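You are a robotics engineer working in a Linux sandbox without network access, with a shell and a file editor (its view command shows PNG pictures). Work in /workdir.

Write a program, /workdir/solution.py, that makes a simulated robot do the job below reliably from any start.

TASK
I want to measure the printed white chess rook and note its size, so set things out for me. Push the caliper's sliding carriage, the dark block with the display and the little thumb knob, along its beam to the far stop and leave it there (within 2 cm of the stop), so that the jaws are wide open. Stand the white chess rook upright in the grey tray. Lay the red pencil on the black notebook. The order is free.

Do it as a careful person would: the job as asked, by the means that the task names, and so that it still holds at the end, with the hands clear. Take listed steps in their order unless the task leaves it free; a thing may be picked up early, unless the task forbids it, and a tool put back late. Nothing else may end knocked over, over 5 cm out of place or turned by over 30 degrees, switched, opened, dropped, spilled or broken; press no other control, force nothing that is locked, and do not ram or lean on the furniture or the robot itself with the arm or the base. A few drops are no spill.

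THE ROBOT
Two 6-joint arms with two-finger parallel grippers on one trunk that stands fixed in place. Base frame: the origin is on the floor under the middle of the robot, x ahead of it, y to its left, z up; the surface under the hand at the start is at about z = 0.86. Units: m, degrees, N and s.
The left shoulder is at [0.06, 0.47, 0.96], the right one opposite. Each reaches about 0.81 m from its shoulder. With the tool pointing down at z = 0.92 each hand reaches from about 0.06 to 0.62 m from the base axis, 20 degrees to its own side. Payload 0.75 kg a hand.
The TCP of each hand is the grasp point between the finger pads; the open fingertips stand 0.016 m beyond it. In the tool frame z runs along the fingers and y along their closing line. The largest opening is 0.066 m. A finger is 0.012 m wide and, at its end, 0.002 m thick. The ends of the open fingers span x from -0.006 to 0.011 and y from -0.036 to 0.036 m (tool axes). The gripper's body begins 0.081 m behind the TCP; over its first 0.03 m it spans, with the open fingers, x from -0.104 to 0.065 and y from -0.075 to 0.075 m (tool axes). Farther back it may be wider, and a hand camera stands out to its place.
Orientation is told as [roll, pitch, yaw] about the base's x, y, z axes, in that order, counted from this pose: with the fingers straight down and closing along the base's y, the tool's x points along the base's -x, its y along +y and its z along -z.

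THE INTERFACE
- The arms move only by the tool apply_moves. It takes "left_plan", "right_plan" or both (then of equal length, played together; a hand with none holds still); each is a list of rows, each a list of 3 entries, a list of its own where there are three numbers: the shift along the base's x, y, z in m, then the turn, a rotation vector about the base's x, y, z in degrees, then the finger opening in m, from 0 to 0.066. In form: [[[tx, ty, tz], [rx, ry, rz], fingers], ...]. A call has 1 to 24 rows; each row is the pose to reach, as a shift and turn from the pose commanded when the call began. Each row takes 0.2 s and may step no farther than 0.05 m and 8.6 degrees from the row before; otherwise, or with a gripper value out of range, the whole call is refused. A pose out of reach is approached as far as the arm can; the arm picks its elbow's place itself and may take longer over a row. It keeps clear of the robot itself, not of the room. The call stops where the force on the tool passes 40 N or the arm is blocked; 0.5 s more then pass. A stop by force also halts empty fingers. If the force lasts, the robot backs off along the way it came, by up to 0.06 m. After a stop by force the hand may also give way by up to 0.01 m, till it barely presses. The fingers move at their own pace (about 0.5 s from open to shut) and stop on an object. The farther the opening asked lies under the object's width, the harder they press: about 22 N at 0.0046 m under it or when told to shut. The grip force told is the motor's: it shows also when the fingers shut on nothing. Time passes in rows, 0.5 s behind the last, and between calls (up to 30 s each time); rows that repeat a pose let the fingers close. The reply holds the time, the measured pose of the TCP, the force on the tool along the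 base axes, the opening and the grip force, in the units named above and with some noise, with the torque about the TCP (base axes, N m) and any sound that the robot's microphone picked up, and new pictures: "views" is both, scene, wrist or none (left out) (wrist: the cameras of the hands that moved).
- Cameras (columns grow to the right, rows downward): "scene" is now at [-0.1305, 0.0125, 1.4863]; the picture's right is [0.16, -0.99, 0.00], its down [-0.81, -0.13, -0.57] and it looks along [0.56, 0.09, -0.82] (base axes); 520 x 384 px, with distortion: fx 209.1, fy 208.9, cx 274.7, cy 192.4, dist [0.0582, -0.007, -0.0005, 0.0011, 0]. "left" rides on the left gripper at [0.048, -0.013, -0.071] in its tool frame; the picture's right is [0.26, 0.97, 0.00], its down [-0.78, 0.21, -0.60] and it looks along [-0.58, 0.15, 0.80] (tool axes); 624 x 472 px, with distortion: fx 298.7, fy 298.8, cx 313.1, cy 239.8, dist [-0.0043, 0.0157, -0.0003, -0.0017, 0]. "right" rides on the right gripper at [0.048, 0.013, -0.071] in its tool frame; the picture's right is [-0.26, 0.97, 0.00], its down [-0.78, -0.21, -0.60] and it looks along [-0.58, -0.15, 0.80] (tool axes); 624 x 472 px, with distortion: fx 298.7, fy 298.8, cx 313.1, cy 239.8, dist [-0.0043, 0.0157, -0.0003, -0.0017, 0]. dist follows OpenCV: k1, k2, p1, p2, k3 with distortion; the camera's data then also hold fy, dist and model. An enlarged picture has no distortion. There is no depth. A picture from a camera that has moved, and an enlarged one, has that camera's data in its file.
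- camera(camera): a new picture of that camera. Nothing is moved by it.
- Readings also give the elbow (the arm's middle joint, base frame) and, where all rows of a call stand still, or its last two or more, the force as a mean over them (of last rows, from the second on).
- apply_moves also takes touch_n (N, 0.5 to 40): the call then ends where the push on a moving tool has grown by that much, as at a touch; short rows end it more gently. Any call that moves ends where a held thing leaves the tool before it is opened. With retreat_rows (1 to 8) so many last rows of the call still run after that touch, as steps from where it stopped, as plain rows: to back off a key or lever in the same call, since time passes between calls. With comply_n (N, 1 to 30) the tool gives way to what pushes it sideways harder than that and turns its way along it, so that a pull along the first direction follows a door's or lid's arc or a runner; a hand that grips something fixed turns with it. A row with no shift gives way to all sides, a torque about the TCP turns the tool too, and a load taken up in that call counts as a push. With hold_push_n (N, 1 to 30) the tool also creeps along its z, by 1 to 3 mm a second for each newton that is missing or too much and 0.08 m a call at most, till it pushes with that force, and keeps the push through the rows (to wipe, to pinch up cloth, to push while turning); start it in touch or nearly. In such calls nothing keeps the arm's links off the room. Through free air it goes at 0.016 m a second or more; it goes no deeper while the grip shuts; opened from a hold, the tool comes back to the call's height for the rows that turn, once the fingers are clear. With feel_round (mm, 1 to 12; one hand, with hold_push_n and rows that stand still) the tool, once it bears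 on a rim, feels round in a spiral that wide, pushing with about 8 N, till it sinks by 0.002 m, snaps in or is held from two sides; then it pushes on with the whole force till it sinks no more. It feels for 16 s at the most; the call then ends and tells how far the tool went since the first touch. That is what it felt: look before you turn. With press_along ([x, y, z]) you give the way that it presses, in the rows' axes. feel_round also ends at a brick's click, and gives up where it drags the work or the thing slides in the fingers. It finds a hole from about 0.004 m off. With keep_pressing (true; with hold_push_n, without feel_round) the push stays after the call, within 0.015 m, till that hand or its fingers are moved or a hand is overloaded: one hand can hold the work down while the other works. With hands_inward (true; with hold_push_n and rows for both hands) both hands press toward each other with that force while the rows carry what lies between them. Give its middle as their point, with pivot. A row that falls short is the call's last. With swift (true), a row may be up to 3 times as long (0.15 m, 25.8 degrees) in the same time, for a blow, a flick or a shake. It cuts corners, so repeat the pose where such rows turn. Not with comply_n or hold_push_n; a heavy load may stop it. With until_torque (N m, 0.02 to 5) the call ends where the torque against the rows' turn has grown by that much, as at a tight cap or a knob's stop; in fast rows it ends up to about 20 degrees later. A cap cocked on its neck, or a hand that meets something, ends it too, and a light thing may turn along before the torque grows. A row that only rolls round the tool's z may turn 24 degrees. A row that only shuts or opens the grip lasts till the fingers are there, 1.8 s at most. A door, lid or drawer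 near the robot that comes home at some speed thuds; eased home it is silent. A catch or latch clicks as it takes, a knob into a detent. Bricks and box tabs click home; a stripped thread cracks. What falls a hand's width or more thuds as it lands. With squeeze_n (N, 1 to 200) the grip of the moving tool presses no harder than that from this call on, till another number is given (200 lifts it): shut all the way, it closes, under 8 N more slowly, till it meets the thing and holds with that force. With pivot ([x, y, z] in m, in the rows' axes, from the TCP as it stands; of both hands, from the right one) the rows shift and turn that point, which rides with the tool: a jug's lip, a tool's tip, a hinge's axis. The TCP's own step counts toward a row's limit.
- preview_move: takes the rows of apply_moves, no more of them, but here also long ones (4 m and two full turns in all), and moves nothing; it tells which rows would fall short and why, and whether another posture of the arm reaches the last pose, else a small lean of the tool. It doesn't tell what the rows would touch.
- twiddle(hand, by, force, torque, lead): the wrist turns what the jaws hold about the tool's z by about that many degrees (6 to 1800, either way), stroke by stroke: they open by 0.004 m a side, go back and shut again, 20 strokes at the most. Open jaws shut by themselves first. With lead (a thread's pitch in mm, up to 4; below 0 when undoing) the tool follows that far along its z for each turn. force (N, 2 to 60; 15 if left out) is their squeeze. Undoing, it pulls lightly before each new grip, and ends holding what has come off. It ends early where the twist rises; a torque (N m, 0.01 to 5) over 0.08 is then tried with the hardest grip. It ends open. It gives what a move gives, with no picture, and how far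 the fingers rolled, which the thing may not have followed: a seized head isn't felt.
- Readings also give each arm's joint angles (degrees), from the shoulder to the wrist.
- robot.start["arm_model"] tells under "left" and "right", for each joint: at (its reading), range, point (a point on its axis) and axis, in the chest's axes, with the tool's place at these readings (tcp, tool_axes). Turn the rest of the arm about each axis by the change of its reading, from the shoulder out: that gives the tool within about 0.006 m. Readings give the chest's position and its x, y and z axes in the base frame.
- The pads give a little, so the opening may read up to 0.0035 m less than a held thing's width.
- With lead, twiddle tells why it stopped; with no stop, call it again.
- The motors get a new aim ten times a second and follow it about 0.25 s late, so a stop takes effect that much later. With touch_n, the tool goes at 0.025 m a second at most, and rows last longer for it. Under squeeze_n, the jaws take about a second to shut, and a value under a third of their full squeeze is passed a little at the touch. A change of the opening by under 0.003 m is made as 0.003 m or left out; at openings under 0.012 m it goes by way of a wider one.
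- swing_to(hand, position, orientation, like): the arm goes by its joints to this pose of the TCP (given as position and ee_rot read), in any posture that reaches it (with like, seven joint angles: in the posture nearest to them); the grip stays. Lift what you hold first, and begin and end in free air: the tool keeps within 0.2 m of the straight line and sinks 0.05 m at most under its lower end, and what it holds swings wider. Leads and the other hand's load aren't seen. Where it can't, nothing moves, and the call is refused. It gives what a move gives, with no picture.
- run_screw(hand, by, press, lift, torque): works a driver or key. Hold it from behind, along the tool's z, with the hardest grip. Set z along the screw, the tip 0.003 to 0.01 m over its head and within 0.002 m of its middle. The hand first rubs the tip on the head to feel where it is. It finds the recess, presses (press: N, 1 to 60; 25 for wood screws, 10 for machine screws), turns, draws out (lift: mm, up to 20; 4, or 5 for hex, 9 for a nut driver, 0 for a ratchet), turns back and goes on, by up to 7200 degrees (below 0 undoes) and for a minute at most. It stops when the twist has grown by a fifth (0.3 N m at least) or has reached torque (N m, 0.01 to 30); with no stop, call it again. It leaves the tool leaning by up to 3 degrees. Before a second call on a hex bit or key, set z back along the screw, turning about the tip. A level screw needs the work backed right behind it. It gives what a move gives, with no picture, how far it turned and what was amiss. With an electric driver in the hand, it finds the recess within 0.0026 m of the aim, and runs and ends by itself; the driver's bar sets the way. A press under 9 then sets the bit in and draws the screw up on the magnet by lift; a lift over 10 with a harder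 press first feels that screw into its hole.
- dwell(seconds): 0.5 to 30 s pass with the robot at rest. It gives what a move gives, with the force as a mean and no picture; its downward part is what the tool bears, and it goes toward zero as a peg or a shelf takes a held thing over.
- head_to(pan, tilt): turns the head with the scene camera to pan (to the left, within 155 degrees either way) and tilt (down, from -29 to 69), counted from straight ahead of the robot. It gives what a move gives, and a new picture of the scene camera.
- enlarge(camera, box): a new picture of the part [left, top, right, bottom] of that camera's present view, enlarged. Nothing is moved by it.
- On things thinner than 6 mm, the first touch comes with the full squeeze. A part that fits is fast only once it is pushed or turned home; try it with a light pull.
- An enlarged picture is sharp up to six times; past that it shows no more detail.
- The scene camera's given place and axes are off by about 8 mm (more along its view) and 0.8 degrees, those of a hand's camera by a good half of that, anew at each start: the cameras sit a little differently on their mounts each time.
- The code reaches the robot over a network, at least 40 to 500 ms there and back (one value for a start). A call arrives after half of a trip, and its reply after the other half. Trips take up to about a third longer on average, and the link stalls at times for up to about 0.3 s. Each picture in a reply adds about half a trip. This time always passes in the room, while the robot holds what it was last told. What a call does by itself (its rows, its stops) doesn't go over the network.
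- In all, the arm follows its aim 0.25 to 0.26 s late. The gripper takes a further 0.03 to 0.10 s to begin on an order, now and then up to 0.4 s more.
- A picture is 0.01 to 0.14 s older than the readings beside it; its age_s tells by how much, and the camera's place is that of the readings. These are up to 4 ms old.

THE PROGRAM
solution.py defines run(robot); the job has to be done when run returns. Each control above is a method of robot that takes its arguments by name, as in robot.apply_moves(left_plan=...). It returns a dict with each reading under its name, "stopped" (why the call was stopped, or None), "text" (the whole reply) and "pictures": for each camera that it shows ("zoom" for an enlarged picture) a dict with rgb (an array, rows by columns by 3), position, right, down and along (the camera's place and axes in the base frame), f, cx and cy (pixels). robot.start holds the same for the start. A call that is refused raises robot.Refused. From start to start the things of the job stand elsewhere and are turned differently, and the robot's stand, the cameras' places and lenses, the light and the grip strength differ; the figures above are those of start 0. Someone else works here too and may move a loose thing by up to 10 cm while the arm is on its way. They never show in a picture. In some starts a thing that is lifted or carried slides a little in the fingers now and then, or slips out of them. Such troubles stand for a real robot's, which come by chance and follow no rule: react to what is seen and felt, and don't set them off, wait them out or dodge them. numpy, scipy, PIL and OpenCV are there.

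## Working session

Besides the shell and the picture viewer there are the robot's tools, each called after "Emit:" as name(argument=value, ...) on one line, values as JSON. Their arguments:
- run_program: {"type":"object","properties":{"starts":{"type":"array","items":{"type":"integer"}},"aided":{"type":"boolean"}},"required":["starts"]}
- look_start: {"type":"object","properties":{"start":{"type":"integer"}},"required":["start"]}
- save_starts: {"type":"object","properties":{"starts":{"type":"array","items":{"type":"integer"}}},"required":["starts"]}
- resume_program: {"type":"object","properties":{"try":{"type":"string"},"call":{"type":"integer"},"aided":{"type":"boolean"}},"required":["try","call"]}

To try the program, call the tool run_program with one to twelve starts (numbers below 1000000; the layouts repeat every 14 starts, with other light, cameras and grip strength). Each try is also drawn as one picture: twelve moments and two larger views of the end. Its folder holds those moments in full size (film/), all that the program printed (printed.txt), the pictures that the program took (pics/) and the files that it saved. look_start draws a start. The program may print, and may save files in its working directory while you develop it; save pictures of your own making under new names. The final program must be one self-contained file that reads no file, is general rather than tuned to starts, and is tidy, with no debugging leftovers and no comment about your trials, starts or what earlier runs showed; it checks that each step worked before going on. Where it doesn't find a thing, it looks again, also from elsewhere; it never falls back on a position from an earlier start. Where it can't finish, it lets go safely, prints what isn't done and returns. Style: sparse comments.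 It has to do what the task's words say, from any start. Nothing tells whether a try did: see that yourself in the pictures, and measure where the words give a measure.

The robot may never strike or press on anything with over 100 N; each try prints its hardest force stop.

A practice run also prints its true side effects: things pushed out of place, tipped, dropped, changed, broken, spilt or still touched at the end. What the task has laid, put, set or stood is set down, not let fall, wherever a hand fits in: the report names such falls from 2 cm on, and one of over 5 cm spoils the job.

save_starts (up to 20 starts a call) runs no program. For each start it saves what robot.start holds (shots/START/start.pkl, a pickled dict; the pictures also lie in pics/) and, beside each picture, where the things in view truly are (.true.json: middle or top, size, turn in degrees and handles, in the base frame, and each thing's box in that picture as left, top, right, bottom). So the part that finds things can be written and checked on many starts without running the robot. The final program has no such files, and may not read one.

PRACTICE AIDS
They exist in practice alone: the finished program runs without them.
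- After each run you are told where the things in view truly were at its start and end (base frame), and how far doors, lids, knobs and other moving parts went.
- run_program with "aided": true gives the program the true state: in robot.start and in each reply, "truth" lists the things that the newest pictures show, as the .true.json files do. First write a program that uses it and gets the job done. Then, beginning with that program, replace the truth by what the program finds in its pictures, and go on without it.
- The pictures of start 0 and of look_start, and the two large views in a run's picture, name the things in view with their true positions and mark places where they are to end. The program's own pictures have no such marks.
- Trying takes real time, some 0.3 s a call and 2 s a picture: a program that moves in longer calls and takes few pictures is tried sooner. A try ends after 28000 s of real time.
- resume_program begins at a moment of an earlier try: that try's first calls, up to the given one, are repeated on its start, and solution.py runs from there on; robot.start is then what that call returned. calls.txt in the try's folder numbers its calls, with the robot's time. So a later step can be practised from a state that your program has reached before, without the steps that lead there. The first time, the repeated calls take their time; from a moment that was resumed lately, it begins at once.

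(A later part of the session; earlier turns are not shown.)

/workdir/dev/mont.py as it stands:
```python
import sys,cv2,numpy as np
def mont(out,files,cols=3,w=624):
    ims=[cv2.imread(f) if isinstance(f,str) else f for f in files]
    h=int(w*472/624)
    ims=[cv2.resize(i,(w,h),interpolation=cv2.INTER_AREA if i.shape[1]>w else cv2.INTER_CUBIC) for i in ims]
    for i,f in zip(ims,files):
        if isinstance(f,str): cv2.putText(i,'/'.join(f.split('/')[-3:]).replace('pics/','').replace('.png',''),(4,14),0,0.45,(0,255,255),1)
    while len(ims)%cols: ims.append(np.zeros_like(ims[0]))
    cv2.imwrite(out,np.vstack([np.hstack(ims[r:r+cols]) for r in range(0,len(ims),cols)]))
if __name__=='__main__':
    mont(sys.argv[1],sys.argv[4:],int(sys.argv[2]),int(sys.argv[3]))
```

```bash
cd /workdir
mkdir -p src; cat > src/a_core.py <<'EOF'
"""Opens the caliper, stands the white rook in the grey tray, lays the red pencil on the notebook."""
import copy
import itertools

import cv2
import numpy as np
from scipy import ndimage, optimize
from scipy.spatial.transform import Rotation

TABLE = 0.86
UP = np.array([0.0, 0.0, 1.0])
TOOL_DOWN = np.diag([-1.0, 1.0, -1.0])
TIP = 0.016  # fingertips beyond the TCP
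WIDE = 0.066
SHOULDER = {"left": np.array([0.06, 0.47, 0.96]), "right": np.array([0.06, -0.47, 0.96])}
UPPER_ARM, FOREARM, HAND = 0.306, 0.300, 0.200
PARK = {"left": np.array([0.20, 0.60, 1.15, 0, 0, 0]), "right": np.array([0.20, -0.60, 1.15, 0, 0, 0])}


class Trouble(Exception):
    """A step did not work; the job is looked at afresh."""


# ---------------------------------------------------------------- geometry
# A pose is [x, y, z, roll, pitch, yaw] of the TCP, in m and degrees.

def wrap(angle, period=360.0):
    return (angle + period / 2) % period - period / 2


def heading(angle):
    return np.array([np.cos(np.radians(angle)), np.sin(np.radians(angle)), 0.0])


def bearing(v):
    return np.degrees(np.arctan2(v[1], v[0]))


def unit(v):
    return v / np.maximum(np.linalg.norm(v, axis=-1, keepdims=True), 1e-12)


def euler(angles):
    return Rotation.from_euler("xyz", angles, degrees=True).as_matrix()


def axes(pose):
    return euler(pose[3:]) @ TOOL_DOWN


def shifted(pose, d):
    return np.r_[pose[:3] + d, pose[3:]]


def posture(side, pose):
    """Shoulder-to-wrist distance, wrist bend, forearm roll and hand roll for a pose."""
    tool = axes(pose)
    w = pose[:3] - HAND * tool[:, 2] - SHOULDER[side]
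    span = np.linalg.norm(w)
    out = unit(w * [1, 1, 0])
    cos = (span ** 2 + FOREARM ** 2 - UPPER_ARM ** 2) / (2 * span * FOREARM)
    slope = np.arcsin(w[2] / span) - np.arccos(min(cos, 1.0))
    forearm = np.cos(slope) * out + np.sin(slope) * UP
    level, hinge = np.cross(UP, out), unit(np.cross(forearm, tool[:, 2]))
    bend = np.arccos(np.clip(forearm @ tool[:, 2], -1, 1))
    twist = np.arctan2(np.cross(level, hinge) @ forearm, level @ hinge)
    roll = np.arctan2(np.cross(hinge, tool[:, 1]) @ tool[:, 2], hinge @ tool[:, 1])
    return (span, *np.degrees([bend, twist, roll]))


def strain(side, pose):
    """0 for an easy pose, rising toward the arm's limits, infinite beyond them."""
    span, bend, twist, roll = posture(side, pose)
    if not 0.22 < span < 0.598 or not 12 < bend < 120 or abs(twist) > 120 or abs(roll) > 160:
        return np.inf
    return (max(0, span - 0.565) / 0.025) ** 2 + (max(0, 28 - bend) / 12) ** 2 + (twist / 90) ** 2 + (roll / 200) ** 2


# ---------------------------------------------------------------- cameras

class View:
    """A picture with its camera."""

    def __init__(self, picture):
        self.rgb = np.ascontiguousarray(picture["rgb"], np.uint8)
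        self.origin = np.array(picture["position"], float)
        u, _, vt = np.linalg.svd(np.array([picture[k] for k in ("right", "down", "along")], float).T)
        self.axes = u @ vt
        self.f = np.array([picture["f"], picture.get("fy") or picture["f"]], float)
        self.centre = np.array([picture["cx"], picture["cy"]], float)
        dist = picture.get("dist")
        self.dist = np.zeros(5) if dist is None else np.array(dist, float)
        self.size = np.array(self.rgb.shape[1::-1])

    def project(self, points):
        c = (np.asarray(points, float) - self.origin) @ self.axes
        depth = np.maximum(c[..., 2], 1e-3)
        x, y = np.clip(c[..., 0] / depth, -2, 2), np.clip(c[..., 1] / depth, -2, 2)
        k1, k2, p1, p2, k3 = self.dist
        r2 = x * x + y * y
        radial = 1 + r2 * (k1 + r2 * (k2 + r2 * k3))
        u = x * radial + 2 * p1 * x * y + p2 * (r2 + 2 * x * x)
        v = y * radial + p1 * (r2 + 2 * y * y) + 2 * p2 * x * y
        return np.stack([u, v], -1) * self.f + self.centre

    def ray(self, pixels):
        pixels = np.asarray(pixels, float)
        flat = cv2.undistortPoints(((pixels - self.centre) / self.f).reshape(-1, 1, 2), np.eye(3), self.dist)
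        flat = flat.reshape(pixels.shape)
        return unit(np.concatenate([flat, np.ones_like(flat[..., :1])], -1) @ self.axes.T)

    def at_height(self, pixels, z):
        d = self.ray(pixels)
        return self.origin + d * ((z - self.origin[2]) / np.minimum(d[..., 2:], -1e-3))

    def contains(self, pixels, margin=1):
        return ((pixels >= margin) & (pixels <= self.size - 1 - margin)).all(-1)
EOF
cat > src/m_arm.py <<'EOF'


# ---------------------------------------------------------------- arms

class Arm:
    def __init__(self, link, side):
        self.link, self.side = link, side
        self.opening = WIDE

    def read(self, name):
        return self.link.state[f"{self.side}_{name}"]

    @property
    def pose(self):
        return self.unwound(np.r_[self.read("position"), self.read("ee_rot")])

    def unwound(self, pose):
        """The same pose with its yaw counted so that a straight blend keeps the wrist in range."""
        pose = np.array(pose, float)
        out = bearing(pose[:3] - SHOULDER[self.side])
        pose[5] = out + wrap(pose[5] - out)
        return pose

    def play(self, start, poses, **options):
        rows = [[[float(v) for v in p[:3] - start[:3]],
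                 [float(v) for v in Rotation.from_matrix(axes(p) @ axes(start).T).as_rotvec(degrees=True)],
                 float(self.opening)] for p in poses]
        return self.link.call("apply_moves", **{f"{self.side}_plan": rows}, **options)

    def move(self, *targets, speed=0.18, rest=1):
        """Straight lines through the targets, each eased at both ends."""
        start = last = self.pose
        path = []
        for target in map(self.unwound, targets):
            rows = max(np.linalg.norm(target[:3] - last[:3]) / (0.2 * speed), np.abs(target[3:] - last[3:]).sum() / 6.5)
            t = np.linspace(0, 1, int(np.ceil(1.25 * rows)) + 1 + (rows == 0))[1:]
            path += [last + s * (target - last) for s in t - 0.25 * np.sin(2 * np.pi * t) / (2 * np.pi)]
            last = target
        path += [last] * rest
        for i in range(0, len(path), 24):
            reply = self.play(start, path[i:i + 24])
            if reply["stopped"]:
                raise Trouble(f"the {self.side} arm was stopped: {reply['stopped']}")
            start = path[i:i + 24][-1]

    def settle(self, target, tolerance=0.0015, speed=0.08, tries=5):
        """Moves to the target and takes up what the joints' friction leaves over."""
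        target = self.unwound(target)
        for _ in range(tries):
            off = target - self.pose
            if np.linalg.norm(off[:3]) < tolerance and np.abs(off[3:]).max() < 1.5:
                break
            self.move(target, speed=speed)

    def fingers(self, opening, rows=2, **options):
        self.opening = opening
        here = self.pose
        self.play(here, [here] * rows, **options)
EOF
cat > dev/collect.py <<'EOF'


import pickle
LOG=[]
class Link:
    def __init__(s,robot): s.robot=robot; s.state=robot.start; s.tag=''
    def call(s,name,**kw):
        r=getattr(s.robot,name)(**kw)
        if 'left_position' in r: s.state=r
        LOG.append((s.tag,name,kw,r,s.state if r is not s.state else None))
        return r
def run(robot):
    L=Link(robot); A={s:Arm(L,s) for s in SHOULDER}
    LOG.append(('start','',{},robot.start,None))
    T={t['name']:t for t in robot.start['truth'] if 'centre' in t}
    def snap(a,tag):
        L.tag=tag; L.call('camera',camera=a.side); L.tag=''
    try:
        for s,a in A.items(): a.move(shifted(a.pose,[0,0,0.05]),PARK[s])
        L.tag='scene'; r=L.call('head_to',pan=6,tilt=45); v=View(r['pictures']['scene'])
        T.update({t['name']:t for t in r['truth'] if 'centre' in t})
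        for y0,y1 in((-0.42,-0.05),(-0.09,0.28),(0.24,0.66)):
            u=v.project([[x,y,z] for x in(0.16,0.74) for y in(y0,y1) for z in (0.86,0.9)])
            L.tag='survey'; r=L.call('enlarge',camera='scene',box=[int(k) for k in np.r_[u.min(0),u.max(0)]])
            T.update({t['name']:t for t in r['truth'] if 'centre' in t})
        for n in('chess rook','parts tray'):
            u=v.project(T[n]['centre']); w=v.f[0]*0.17
            L.tag='zoom '+n; L.call('enlarge',camera='scene',box=[int(k) for k in np.r_[u-[w,.74*w],u+[w,.74*w]]])
        L.tag=''
        rook=np.array(T['chess rook']['centre']); rook[2]=0.898
        tray=np.array(T['parts tray']['centre']); tray[2]=0.902
        best=[]
        for s in A:
            for pitch in range(0,-55,-5):
                c=0; ps=[]
                for X in(rook,tray):
                    o=[np.r_[X,0,pitch,bearing(X-SHOULDER[s])+d] for d in range(-60,61,10)]
                    k=[max(strain(s,p),strain(s,shifted(p,0.05*UP))) for p in o]
                    c+=min(k); ps.append(o[int(np.argmin(k))])
                best.append((c+(pitch/30)**2,s,ps))
        c,s,(pk,pl)=min(best,key=lambda b:b[0]); a=A[s]
        print(s,round(c,2),pk.round(3),pl.round(3))
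        back=lambda p,d,u: shifted(p,-d*axes(p)[:,2]+u*UP)
        a.move(shifted(back(pk,0.08,0.04),0.08*UP*0)+np.r_[0,0,0.05,0,0,0],back(pk,0.08,0.03)); a.settle(back(pk,0.08,0.03)); snap(a,'rook far')
        a.settle(back(pk,0.025,0.025)); snap(a,'rook near')
        a.move(back(pk,0.08,0.03),back(pl,0.08,0.03)); a.settle(back(pl,0.08,0.03)); snap(a,'tray far')
        a.opening=0.024; a.settle(back(pl,0,0.05)); snap(a,'tray near')
        a.opening=WIDE; a.move(shifted(back(pl,0.1,0.1),0),PARK[s])
        a=A['right']; c=np.array(T['caliper slider']['centre'])
        a.move(np.r_[c+0.2*UP,0,0,90],np.r_[c+0.11*UP,0,0,90]); a.settle(np.r_[c+0.11*UP,0,0,90]); snap(a,'cal far')
        a.settle(np.r_[c+0.045*UP,0,0,90]); snap(a,'cal near')
        a.move(np.r_[c+0.2*UP,0,0,90],PARK['right'])
        a=A['left']; c=np.array(T['pencil']['centre']); out=bearing(c-SHOULDER['left']); yaw=out+wrap(T['pencil']['yaw']-out,180)
        pitch=next((p for p in range(0,-40,-5) if strain('left',np.r_[c+0.12*UP,0,p,yaw])<2),-30)
        a.move(np.r_[c+0.14*UP,0,pitch,yaw]); a.settle(np.r_[c+0.12*UP,0,pitch,yaw]); snap(a,'pen far')
        a.opening=0.035; a.settle(np.r_[c+0.045*UP,0,pitch,yaw]); snap(a,'pen near')
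        n=np.array(T['notebook']['centre']); out=bearing(n-SHOULDER['left']); yaw2=out+wrap(T['notebook']['yaw']+90-out,180)
        a.opening=WIDE; a.move(np.r_[c+0.14*UP,0,pitch,yaw],np.r_[n+0.2*UP,0,0,yaw2]); snap(a,'book far')
        a.opening=0.008; a.settle(np.r_[n+0.06*UP,0,pitch,yaw2]); snap(a,'book near')
        L.tag='book scene'; u=v.project(n); w=v.f[0]*0.25
        L.call('enlarge',camera='scene',box=[int(k) for k in np.r_[u-[w,.74*w],u+[w,.74*w]]])
    finally:
        pickle.dump((T,LOG),open('log.pkl','wb'))
EOF
cat src/a_core.py src/m_arm.py dev/collect.py > solution.py
```

```text
(no output)
```

Emit:
run_program(starts=[8,2], aided=true)

```text
start 8: the program ran to its end; ended at 83 s after 52 calls; force stops 0; side effects: none; picture: runs/006_start8/film.png
truly, at the start (base frame, m): caliper slider middle [0.323, -0.309, 0.868], slid to 0.0 (shut 0.0, open 0.12); chess rook middle [0.457, -0.238, 0.884], turned 104.0 degrees; parts tray top [0.594, 0.004, 0.864], turned -44.0 degrees; pencil middle [0.439, 0.011, 0.864], turned 113.0 degrees; notebook middle [0.34, 0.382, 0.866], turned -135.0 degrees; caliper middle [0.34, -0.245, 0.862], turned 90.0 degrees; corner bracket middle [0.515, -0.23, 0.88], turned 106.0 degrees; chess pawn middle [0.565, -0.185, 0.882], turned -55.0 degrees; tinned lamp board middle [0.565, -0.3, 0.866], turned -86.0 degrees; pasted sensor board middle [0.565, -0.4, 0.866], turned -96.0 degrees; bearing drawer middle [0.394, -0.155, 0.715], slid to 0.0 (shut 0.0, open 0.336); orange case lid middle [0.565, -0.5, 0.871], turned -96.0 degrees; parts tray middle [0.594, 0.004, 0.874], turned -44.0 degrees; reflow plate power switch middle [0.712, -0.367, 0.913], turned to -0.0 degrees (shut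 0.0, open 44.0); soldering station heat dial middle [0.722, -0.106, 0.913], turned to 0.0 degrees (shut 0.0, open 120.0); soldering iron middle [0.591, 0.15, 0.899], turned -90.0 degrees
truly, at the end (base frame, m): caliper slider middle [0.323, -0.309, 0.868], slid to 0.0 (shut 0.0, open 0.12); chess rook middle [0.457, -0.238, 0.884], turned 104.0 degrees; parts tray top [0.594, 0.004, 0.864], turned -44.0 degrees; pencil middle [0.439, 0.011, 0.864], turned 113.0 degrees; notebook middle [0.34, 0.382, 0.866], turned -135.0 degrees; nut cup middle [0.545, 0.43, 0.89], turned 90.0 degrees; kit cup middle [0.545, 0.32, 0.888], turned 90.0 degrees; hand tool drawer middle [0.394, 0.335, 0.715], slid to 0.0 (shut 0.0, open 0.336); screw cup middle [0.545, 0.53, 0.89], turned 90.0 degrees; pliers middle [0.652, 0.448, 0.868], turned -85.0 degrees; mug middle [0.35, -0.732, 0.907], turned 90.0 degrees; soldering iron middle [0.591, 0.15, 0.899], turned -90.0 degrees; soldering iron rest middle [0.625, 0.15, 0.883], turned -90.0 degrees; solder reel middle [0.695, 0.28, 0.874], turned 90.0 degrees
truly, parts that move: caliper slider slides from 0 (shut) to 120 (open) mm: 0 at the start, 0 to 0 on the way, 0 at the end; bearing drawer slides from 0 (shut) to 336 (open) mm: 0 at the start, 0 to 0 on the way, 0 at the end; reflow plate power switch turns from 0 (shut) to 44 (open) degrees: -0 at the start, -0 to -0 on the way, -0 at the end; soldering station heat dial turns from 0 (shut) to 120 (open) degrees: 0 at the start, 0 to 0 on the way, 0 at the end; soldering station power switch turns from 0 (shut) to 44 (open) degrees: -0 at the start, -0 to -0 on the way, -0 at the end; pulley drawer slides from 0 (shut) to 336 (open) mm: 0 at the start, 0 to 0 on the way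, 0 at the end; hand tool drawer slides from 0 (shut) to 336 (open) mm: 0 at the start, 0 to 0 on the way, 0 at the end; fume extractor power switch turns from 0 (shut) to 44 (open) degrees: -0 at the start, -0 to -0 on the way, -0 at the end
right 3.7 [  0.457  -0.238   0.898   0.    -50.    -29.699] [ 5.9400e-01  4.0000e-03  9.0200e-01  0.0000e+00 -5.0000e+01  4.1594e+01]

start 2: the program ran to its end; ended at 88 s after 61 calls; force stops 0; side effects: none; picture: runs/006_start2/film.png
truly, at the start (base frame, m): caliper slider middle [0.373, -0.259, 0.868], slid to 0.0 (shut 0.0, open 0.12); chess rook middle [0.519, -0.071, 0.884], turned -147.0 degrees; parts tray top [0.636, 0.074, 0.864], turned 158.0 degrees; pencil middle [0.429, 0.05, 0.864], turned 76.0 degrees; notebook middle [0.408, 0.282, 0.866], turned 114.0 degrees; caliper middle [0.39, -0.195, 0.862], turned 90.0 degrees; corner bracket middle [0.565, -0.18, 0.88], turned 106.0 degrees; chess pawn middle [0.615, -0.135, 0.882], turned -55.0 degrees; tinned lamp board middle [0.615, -0.25, 0.866], turned -86.0 degrees; bearing drawer middle [0.444, -0.105, 0.715], slid to 0.0 (shut 0.0, open 0.336); pasted sensor board middle [0.615, -0.35, 0.866], turned -96.0 degrees; parts tray middle [0.636, 0.074, 0.874], turned 158.0 degrees
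truly, at the end (base frame, m): caliper slider middle [0.373, -0.259, 0.868], slid to 0.0 (shut 0.0, open 0.12); chess rook middle [0.519, -0.071, 0.884], turned -147.0 degrees; parts tray top [0.636, 0.074, 0.864], turned 158.0 degrees; pencil middle [0.463, 0.117, 0.864], turned 75.0 degrees; notebook middle [0.408, 0.282, 0.866], turned 114.0 degrees; kit cup middle [0.595, 0.37, 0.888], turned 90.0 degrees; hand tool drawer middle [0.444, 0.385, 0.715], slid to 0.0 (shut 0.0, open 0.336); nut cup middle [0.595, 0.48, 0.89], turned 90.0 degrees; soldering iron middle [0.641, 0.2, 0.899], turned -90.0 degrees; soldering iron rest middle [0.675, 0.2, 0.883], turned -90.0 degrees; parts tray middle [0.636, 0.074, 0.874], turned 158.0 degrees; solder reel middle [0.745, 0.33, 0.874], turned 90.0 degrees; mug middle [0.4, -0.682, 0.907], turned 90.0 degrees; screw cup middle [0.595, 0.58, 0.89], turned 90.0 degrees; pliers middle [0.702, 0.499, 0.868], turned -85.0 degrees; circuit board drawer middle [0.44, 0.385, 0.512], slid to 0.0 (shut 0.0, open 0.336)
truly, parts that move: caliper slider slides from 0 (shut) to 120 (open) mm: 0 at the start, 0 to 0 on the way, 0 at the end; bearing drawer slides from 0 (shut) to 336 (open) mm: 0 at the start, 0 to 0 on the way, 0 at the end; soldering station power switch turns from 0 (shut) to 44 (open) degrees: -0 at the start, -0 to -0 on the way, -0 at the end; soldering station heat dial turns from 0 (shut) to 120 (open) degrees: 0 at the start, 0 to 0 on the way, 0 at the end; reflow plate power switch turns from 0 (shut) to 44 (open) degrees: -0 at the start, -0 to -0 on the way, -0 at the end; pulley drawer slides from 0 (shut) to 336 (open) mm: 0 at the start, 0 to 0 on the way, 0 at the end; nozzle drawer slides from 0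 (shut) to 336 (open) mm: 0 at the start, 0 to 0 on the way, 0 at the end; hand tool drawer slides from 0 (shut) to 336 (open) mm: 0 at the start, 0 to 0 on the way, 0 at the end
left 2.86 [  0.519  -0.071   0.898   0.    -45.    -49.688] [  0.636   0.074   0.902   0.    -45.    -34.509]
```

```bash
cd /workdir; cat > dev/show.py <<'EOF'
import sys,pickle,cv2,numpy as np
sys.path.insert(0,'dev')
from mont import mont
def pics(run):
    T,L=pickle.load(open(f'runs/{run}/log.pkl','rb'))
    return T,[(tag,k,p,r,st) for tag,name,kw,r,st in L for k,p in r.get('pictures',{}).items()]
if __name__=='__main__':
    out,cols,w,tags=sys.argv[1],int(sys.argv[2]),int(sys.argv[3]),sys.argv[4].split(',')
    ims=[]
    for run in sys.argv[5:]:
        for tag,k,p,r,st in pics(run)[1]:
            if any(tag.startswith(t) for t in tags):
                i=np.ascontiguousarray(p['rgb'][...,::-1]); cv2.putText(i,f'{run} {tag} {i.shape[:2]}',(4,18),0,0.6,(0,255,255),1); ims.append(i)
    mont(out,ims,cols,w)
EOF
python3 dev/show.py v/a.png 4 468 survey,rook,tray,cal,pen,book 006_start8
```

```text
(no output)
```

View /workdir/v/a.png

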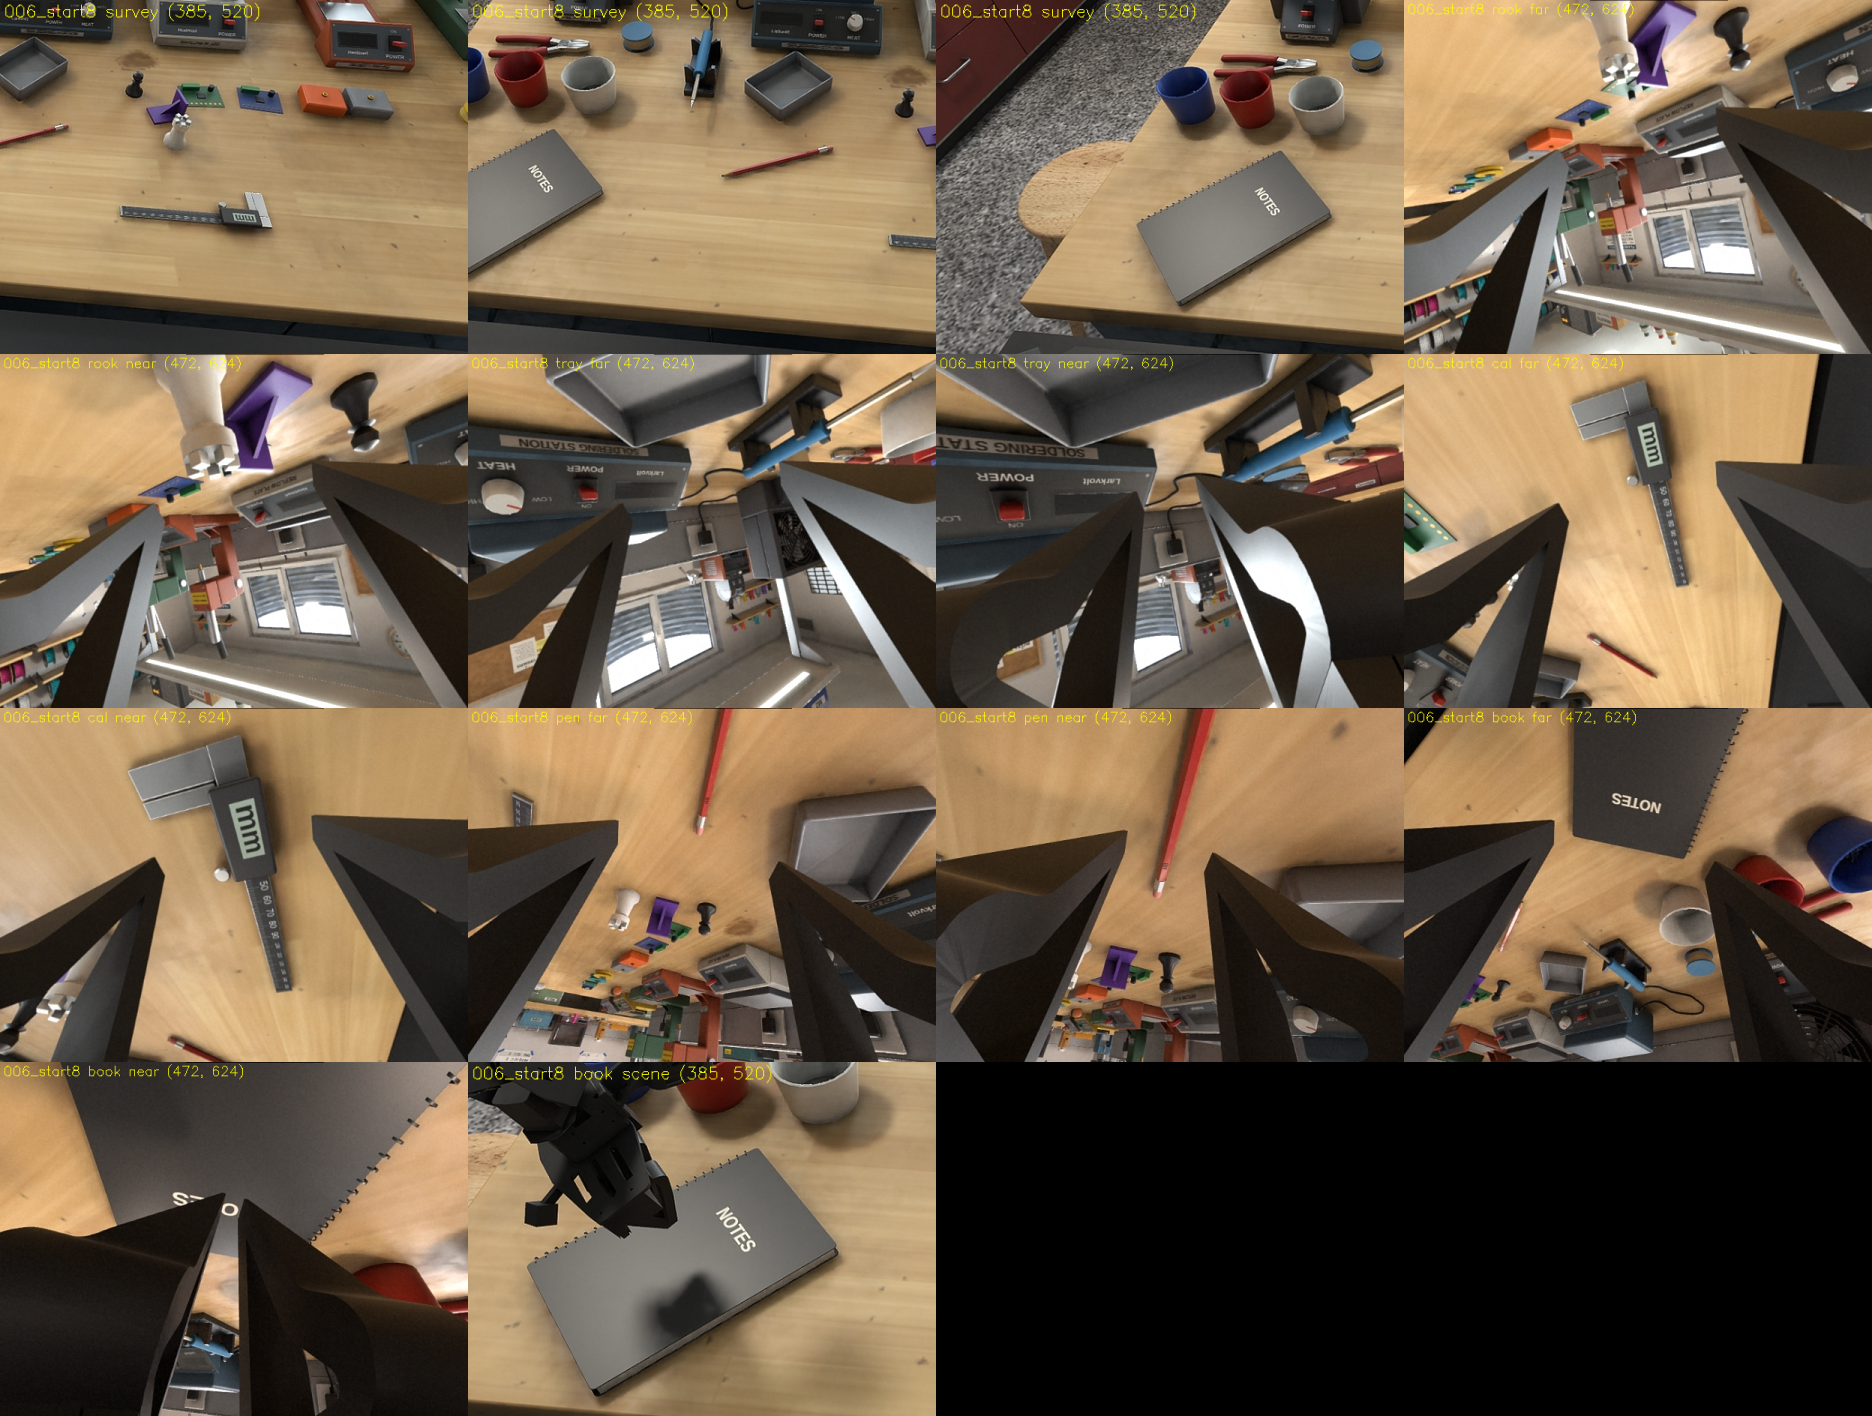

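```bash
cd /workdir
python3 - <<'EOF'
s=open('dev/collect.py').read()
s=s.replace("a.move(shifted(back(pk,0.08,0.04),0.08*UP*0)+np.r_[0,0,0.05,0,0,0],back(pk,0.08,0.03)); a.settle(back(pk,0.08,0.03)); snap(a,'rook far')","a.move(back(pk,0.09,0.06),back(pk,0.09,0)); a.settle(back(pk,0.09,0)); snap(a,'rook far')")
s=s.replace("a.settle(back(pk,0.025,0.025))","a.settle(back(pk,0.04,0.008))")
s=s.replace("a.move(back(pk,0.08,0.03),back(pl,0.08,0.03)); a.settle(back(pl,0.08,0.03))","a.move(back(pk,0.09,0.03),back(pl,0.13,-0.01)); a.settle(back(pl,0.13,-0.01))")
s=s.replace("a.settle(back(pl,0,0.05))","a.settle(back(pl,0,0.04))")
s=s.replace("((-0.42,-0.05),(-0.09,0.28),(0.24,0.66))","((-0.45,-0.06),(-0.12,0.28),(0.2,0.66))")
s=s.replace("a.move(np.r_[c+0.14*UP,0,pitch,yaw]); a.settle(np.r_[c+0.12*UP,0,pitch,yaw]); snap(a,'pen far')","q=np.r_[c,0,pitch,yaw]; q=shifted(q,-0.13*axes(q)[:,2]+0.03*axes(q)[:,0]); a.move(q); a.settle(q); snap(a,'pen far')")
s=s.replace("a.move(np.r_[c+0.14*UP,0,pitch,yaw],np.r_[n+0.2*UP,0,0,yaw2])","a.move(np.r_[c+0.14*UP,0,pitch,yaw],np.r_[n+0.22*UP-0.07*heading(yaw2),0,0,yaw2])")
s=s.replace("        print(s,round(c,2),pk.round(3),pl.round(3))\n","")
open('dev/collect.py','w').write(s)
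EOF
cat src/a_core.py src/m_arm.py dev/collect.py > solution.py; python3 - <<'EOF'
import sys; sys.path.insert(0,'/workdir/dev')
from show import *
ims=[]
for run in ['006_start8','006_start2']:
    for tag,k,p,r,st in pics(run)[1]:
        if tag=='zoom chess rook': ims.append(cv2.resize(p['rgb'][132:252,210:310,::-1],None,fx=4,fy=4,interpolation=cv2.INTER_CUBIC))
        if tag=='rook near': ims.append(cv2.resize(p['rgb'][0:240,180:420,::-1],None,fx=2,fy=2,interpolation=cv2.INTER_CUBIC))
cv2.imwrite('/workdir/v/a.png',np.hstack(ims))
EOF
```

```text
(no output)
```

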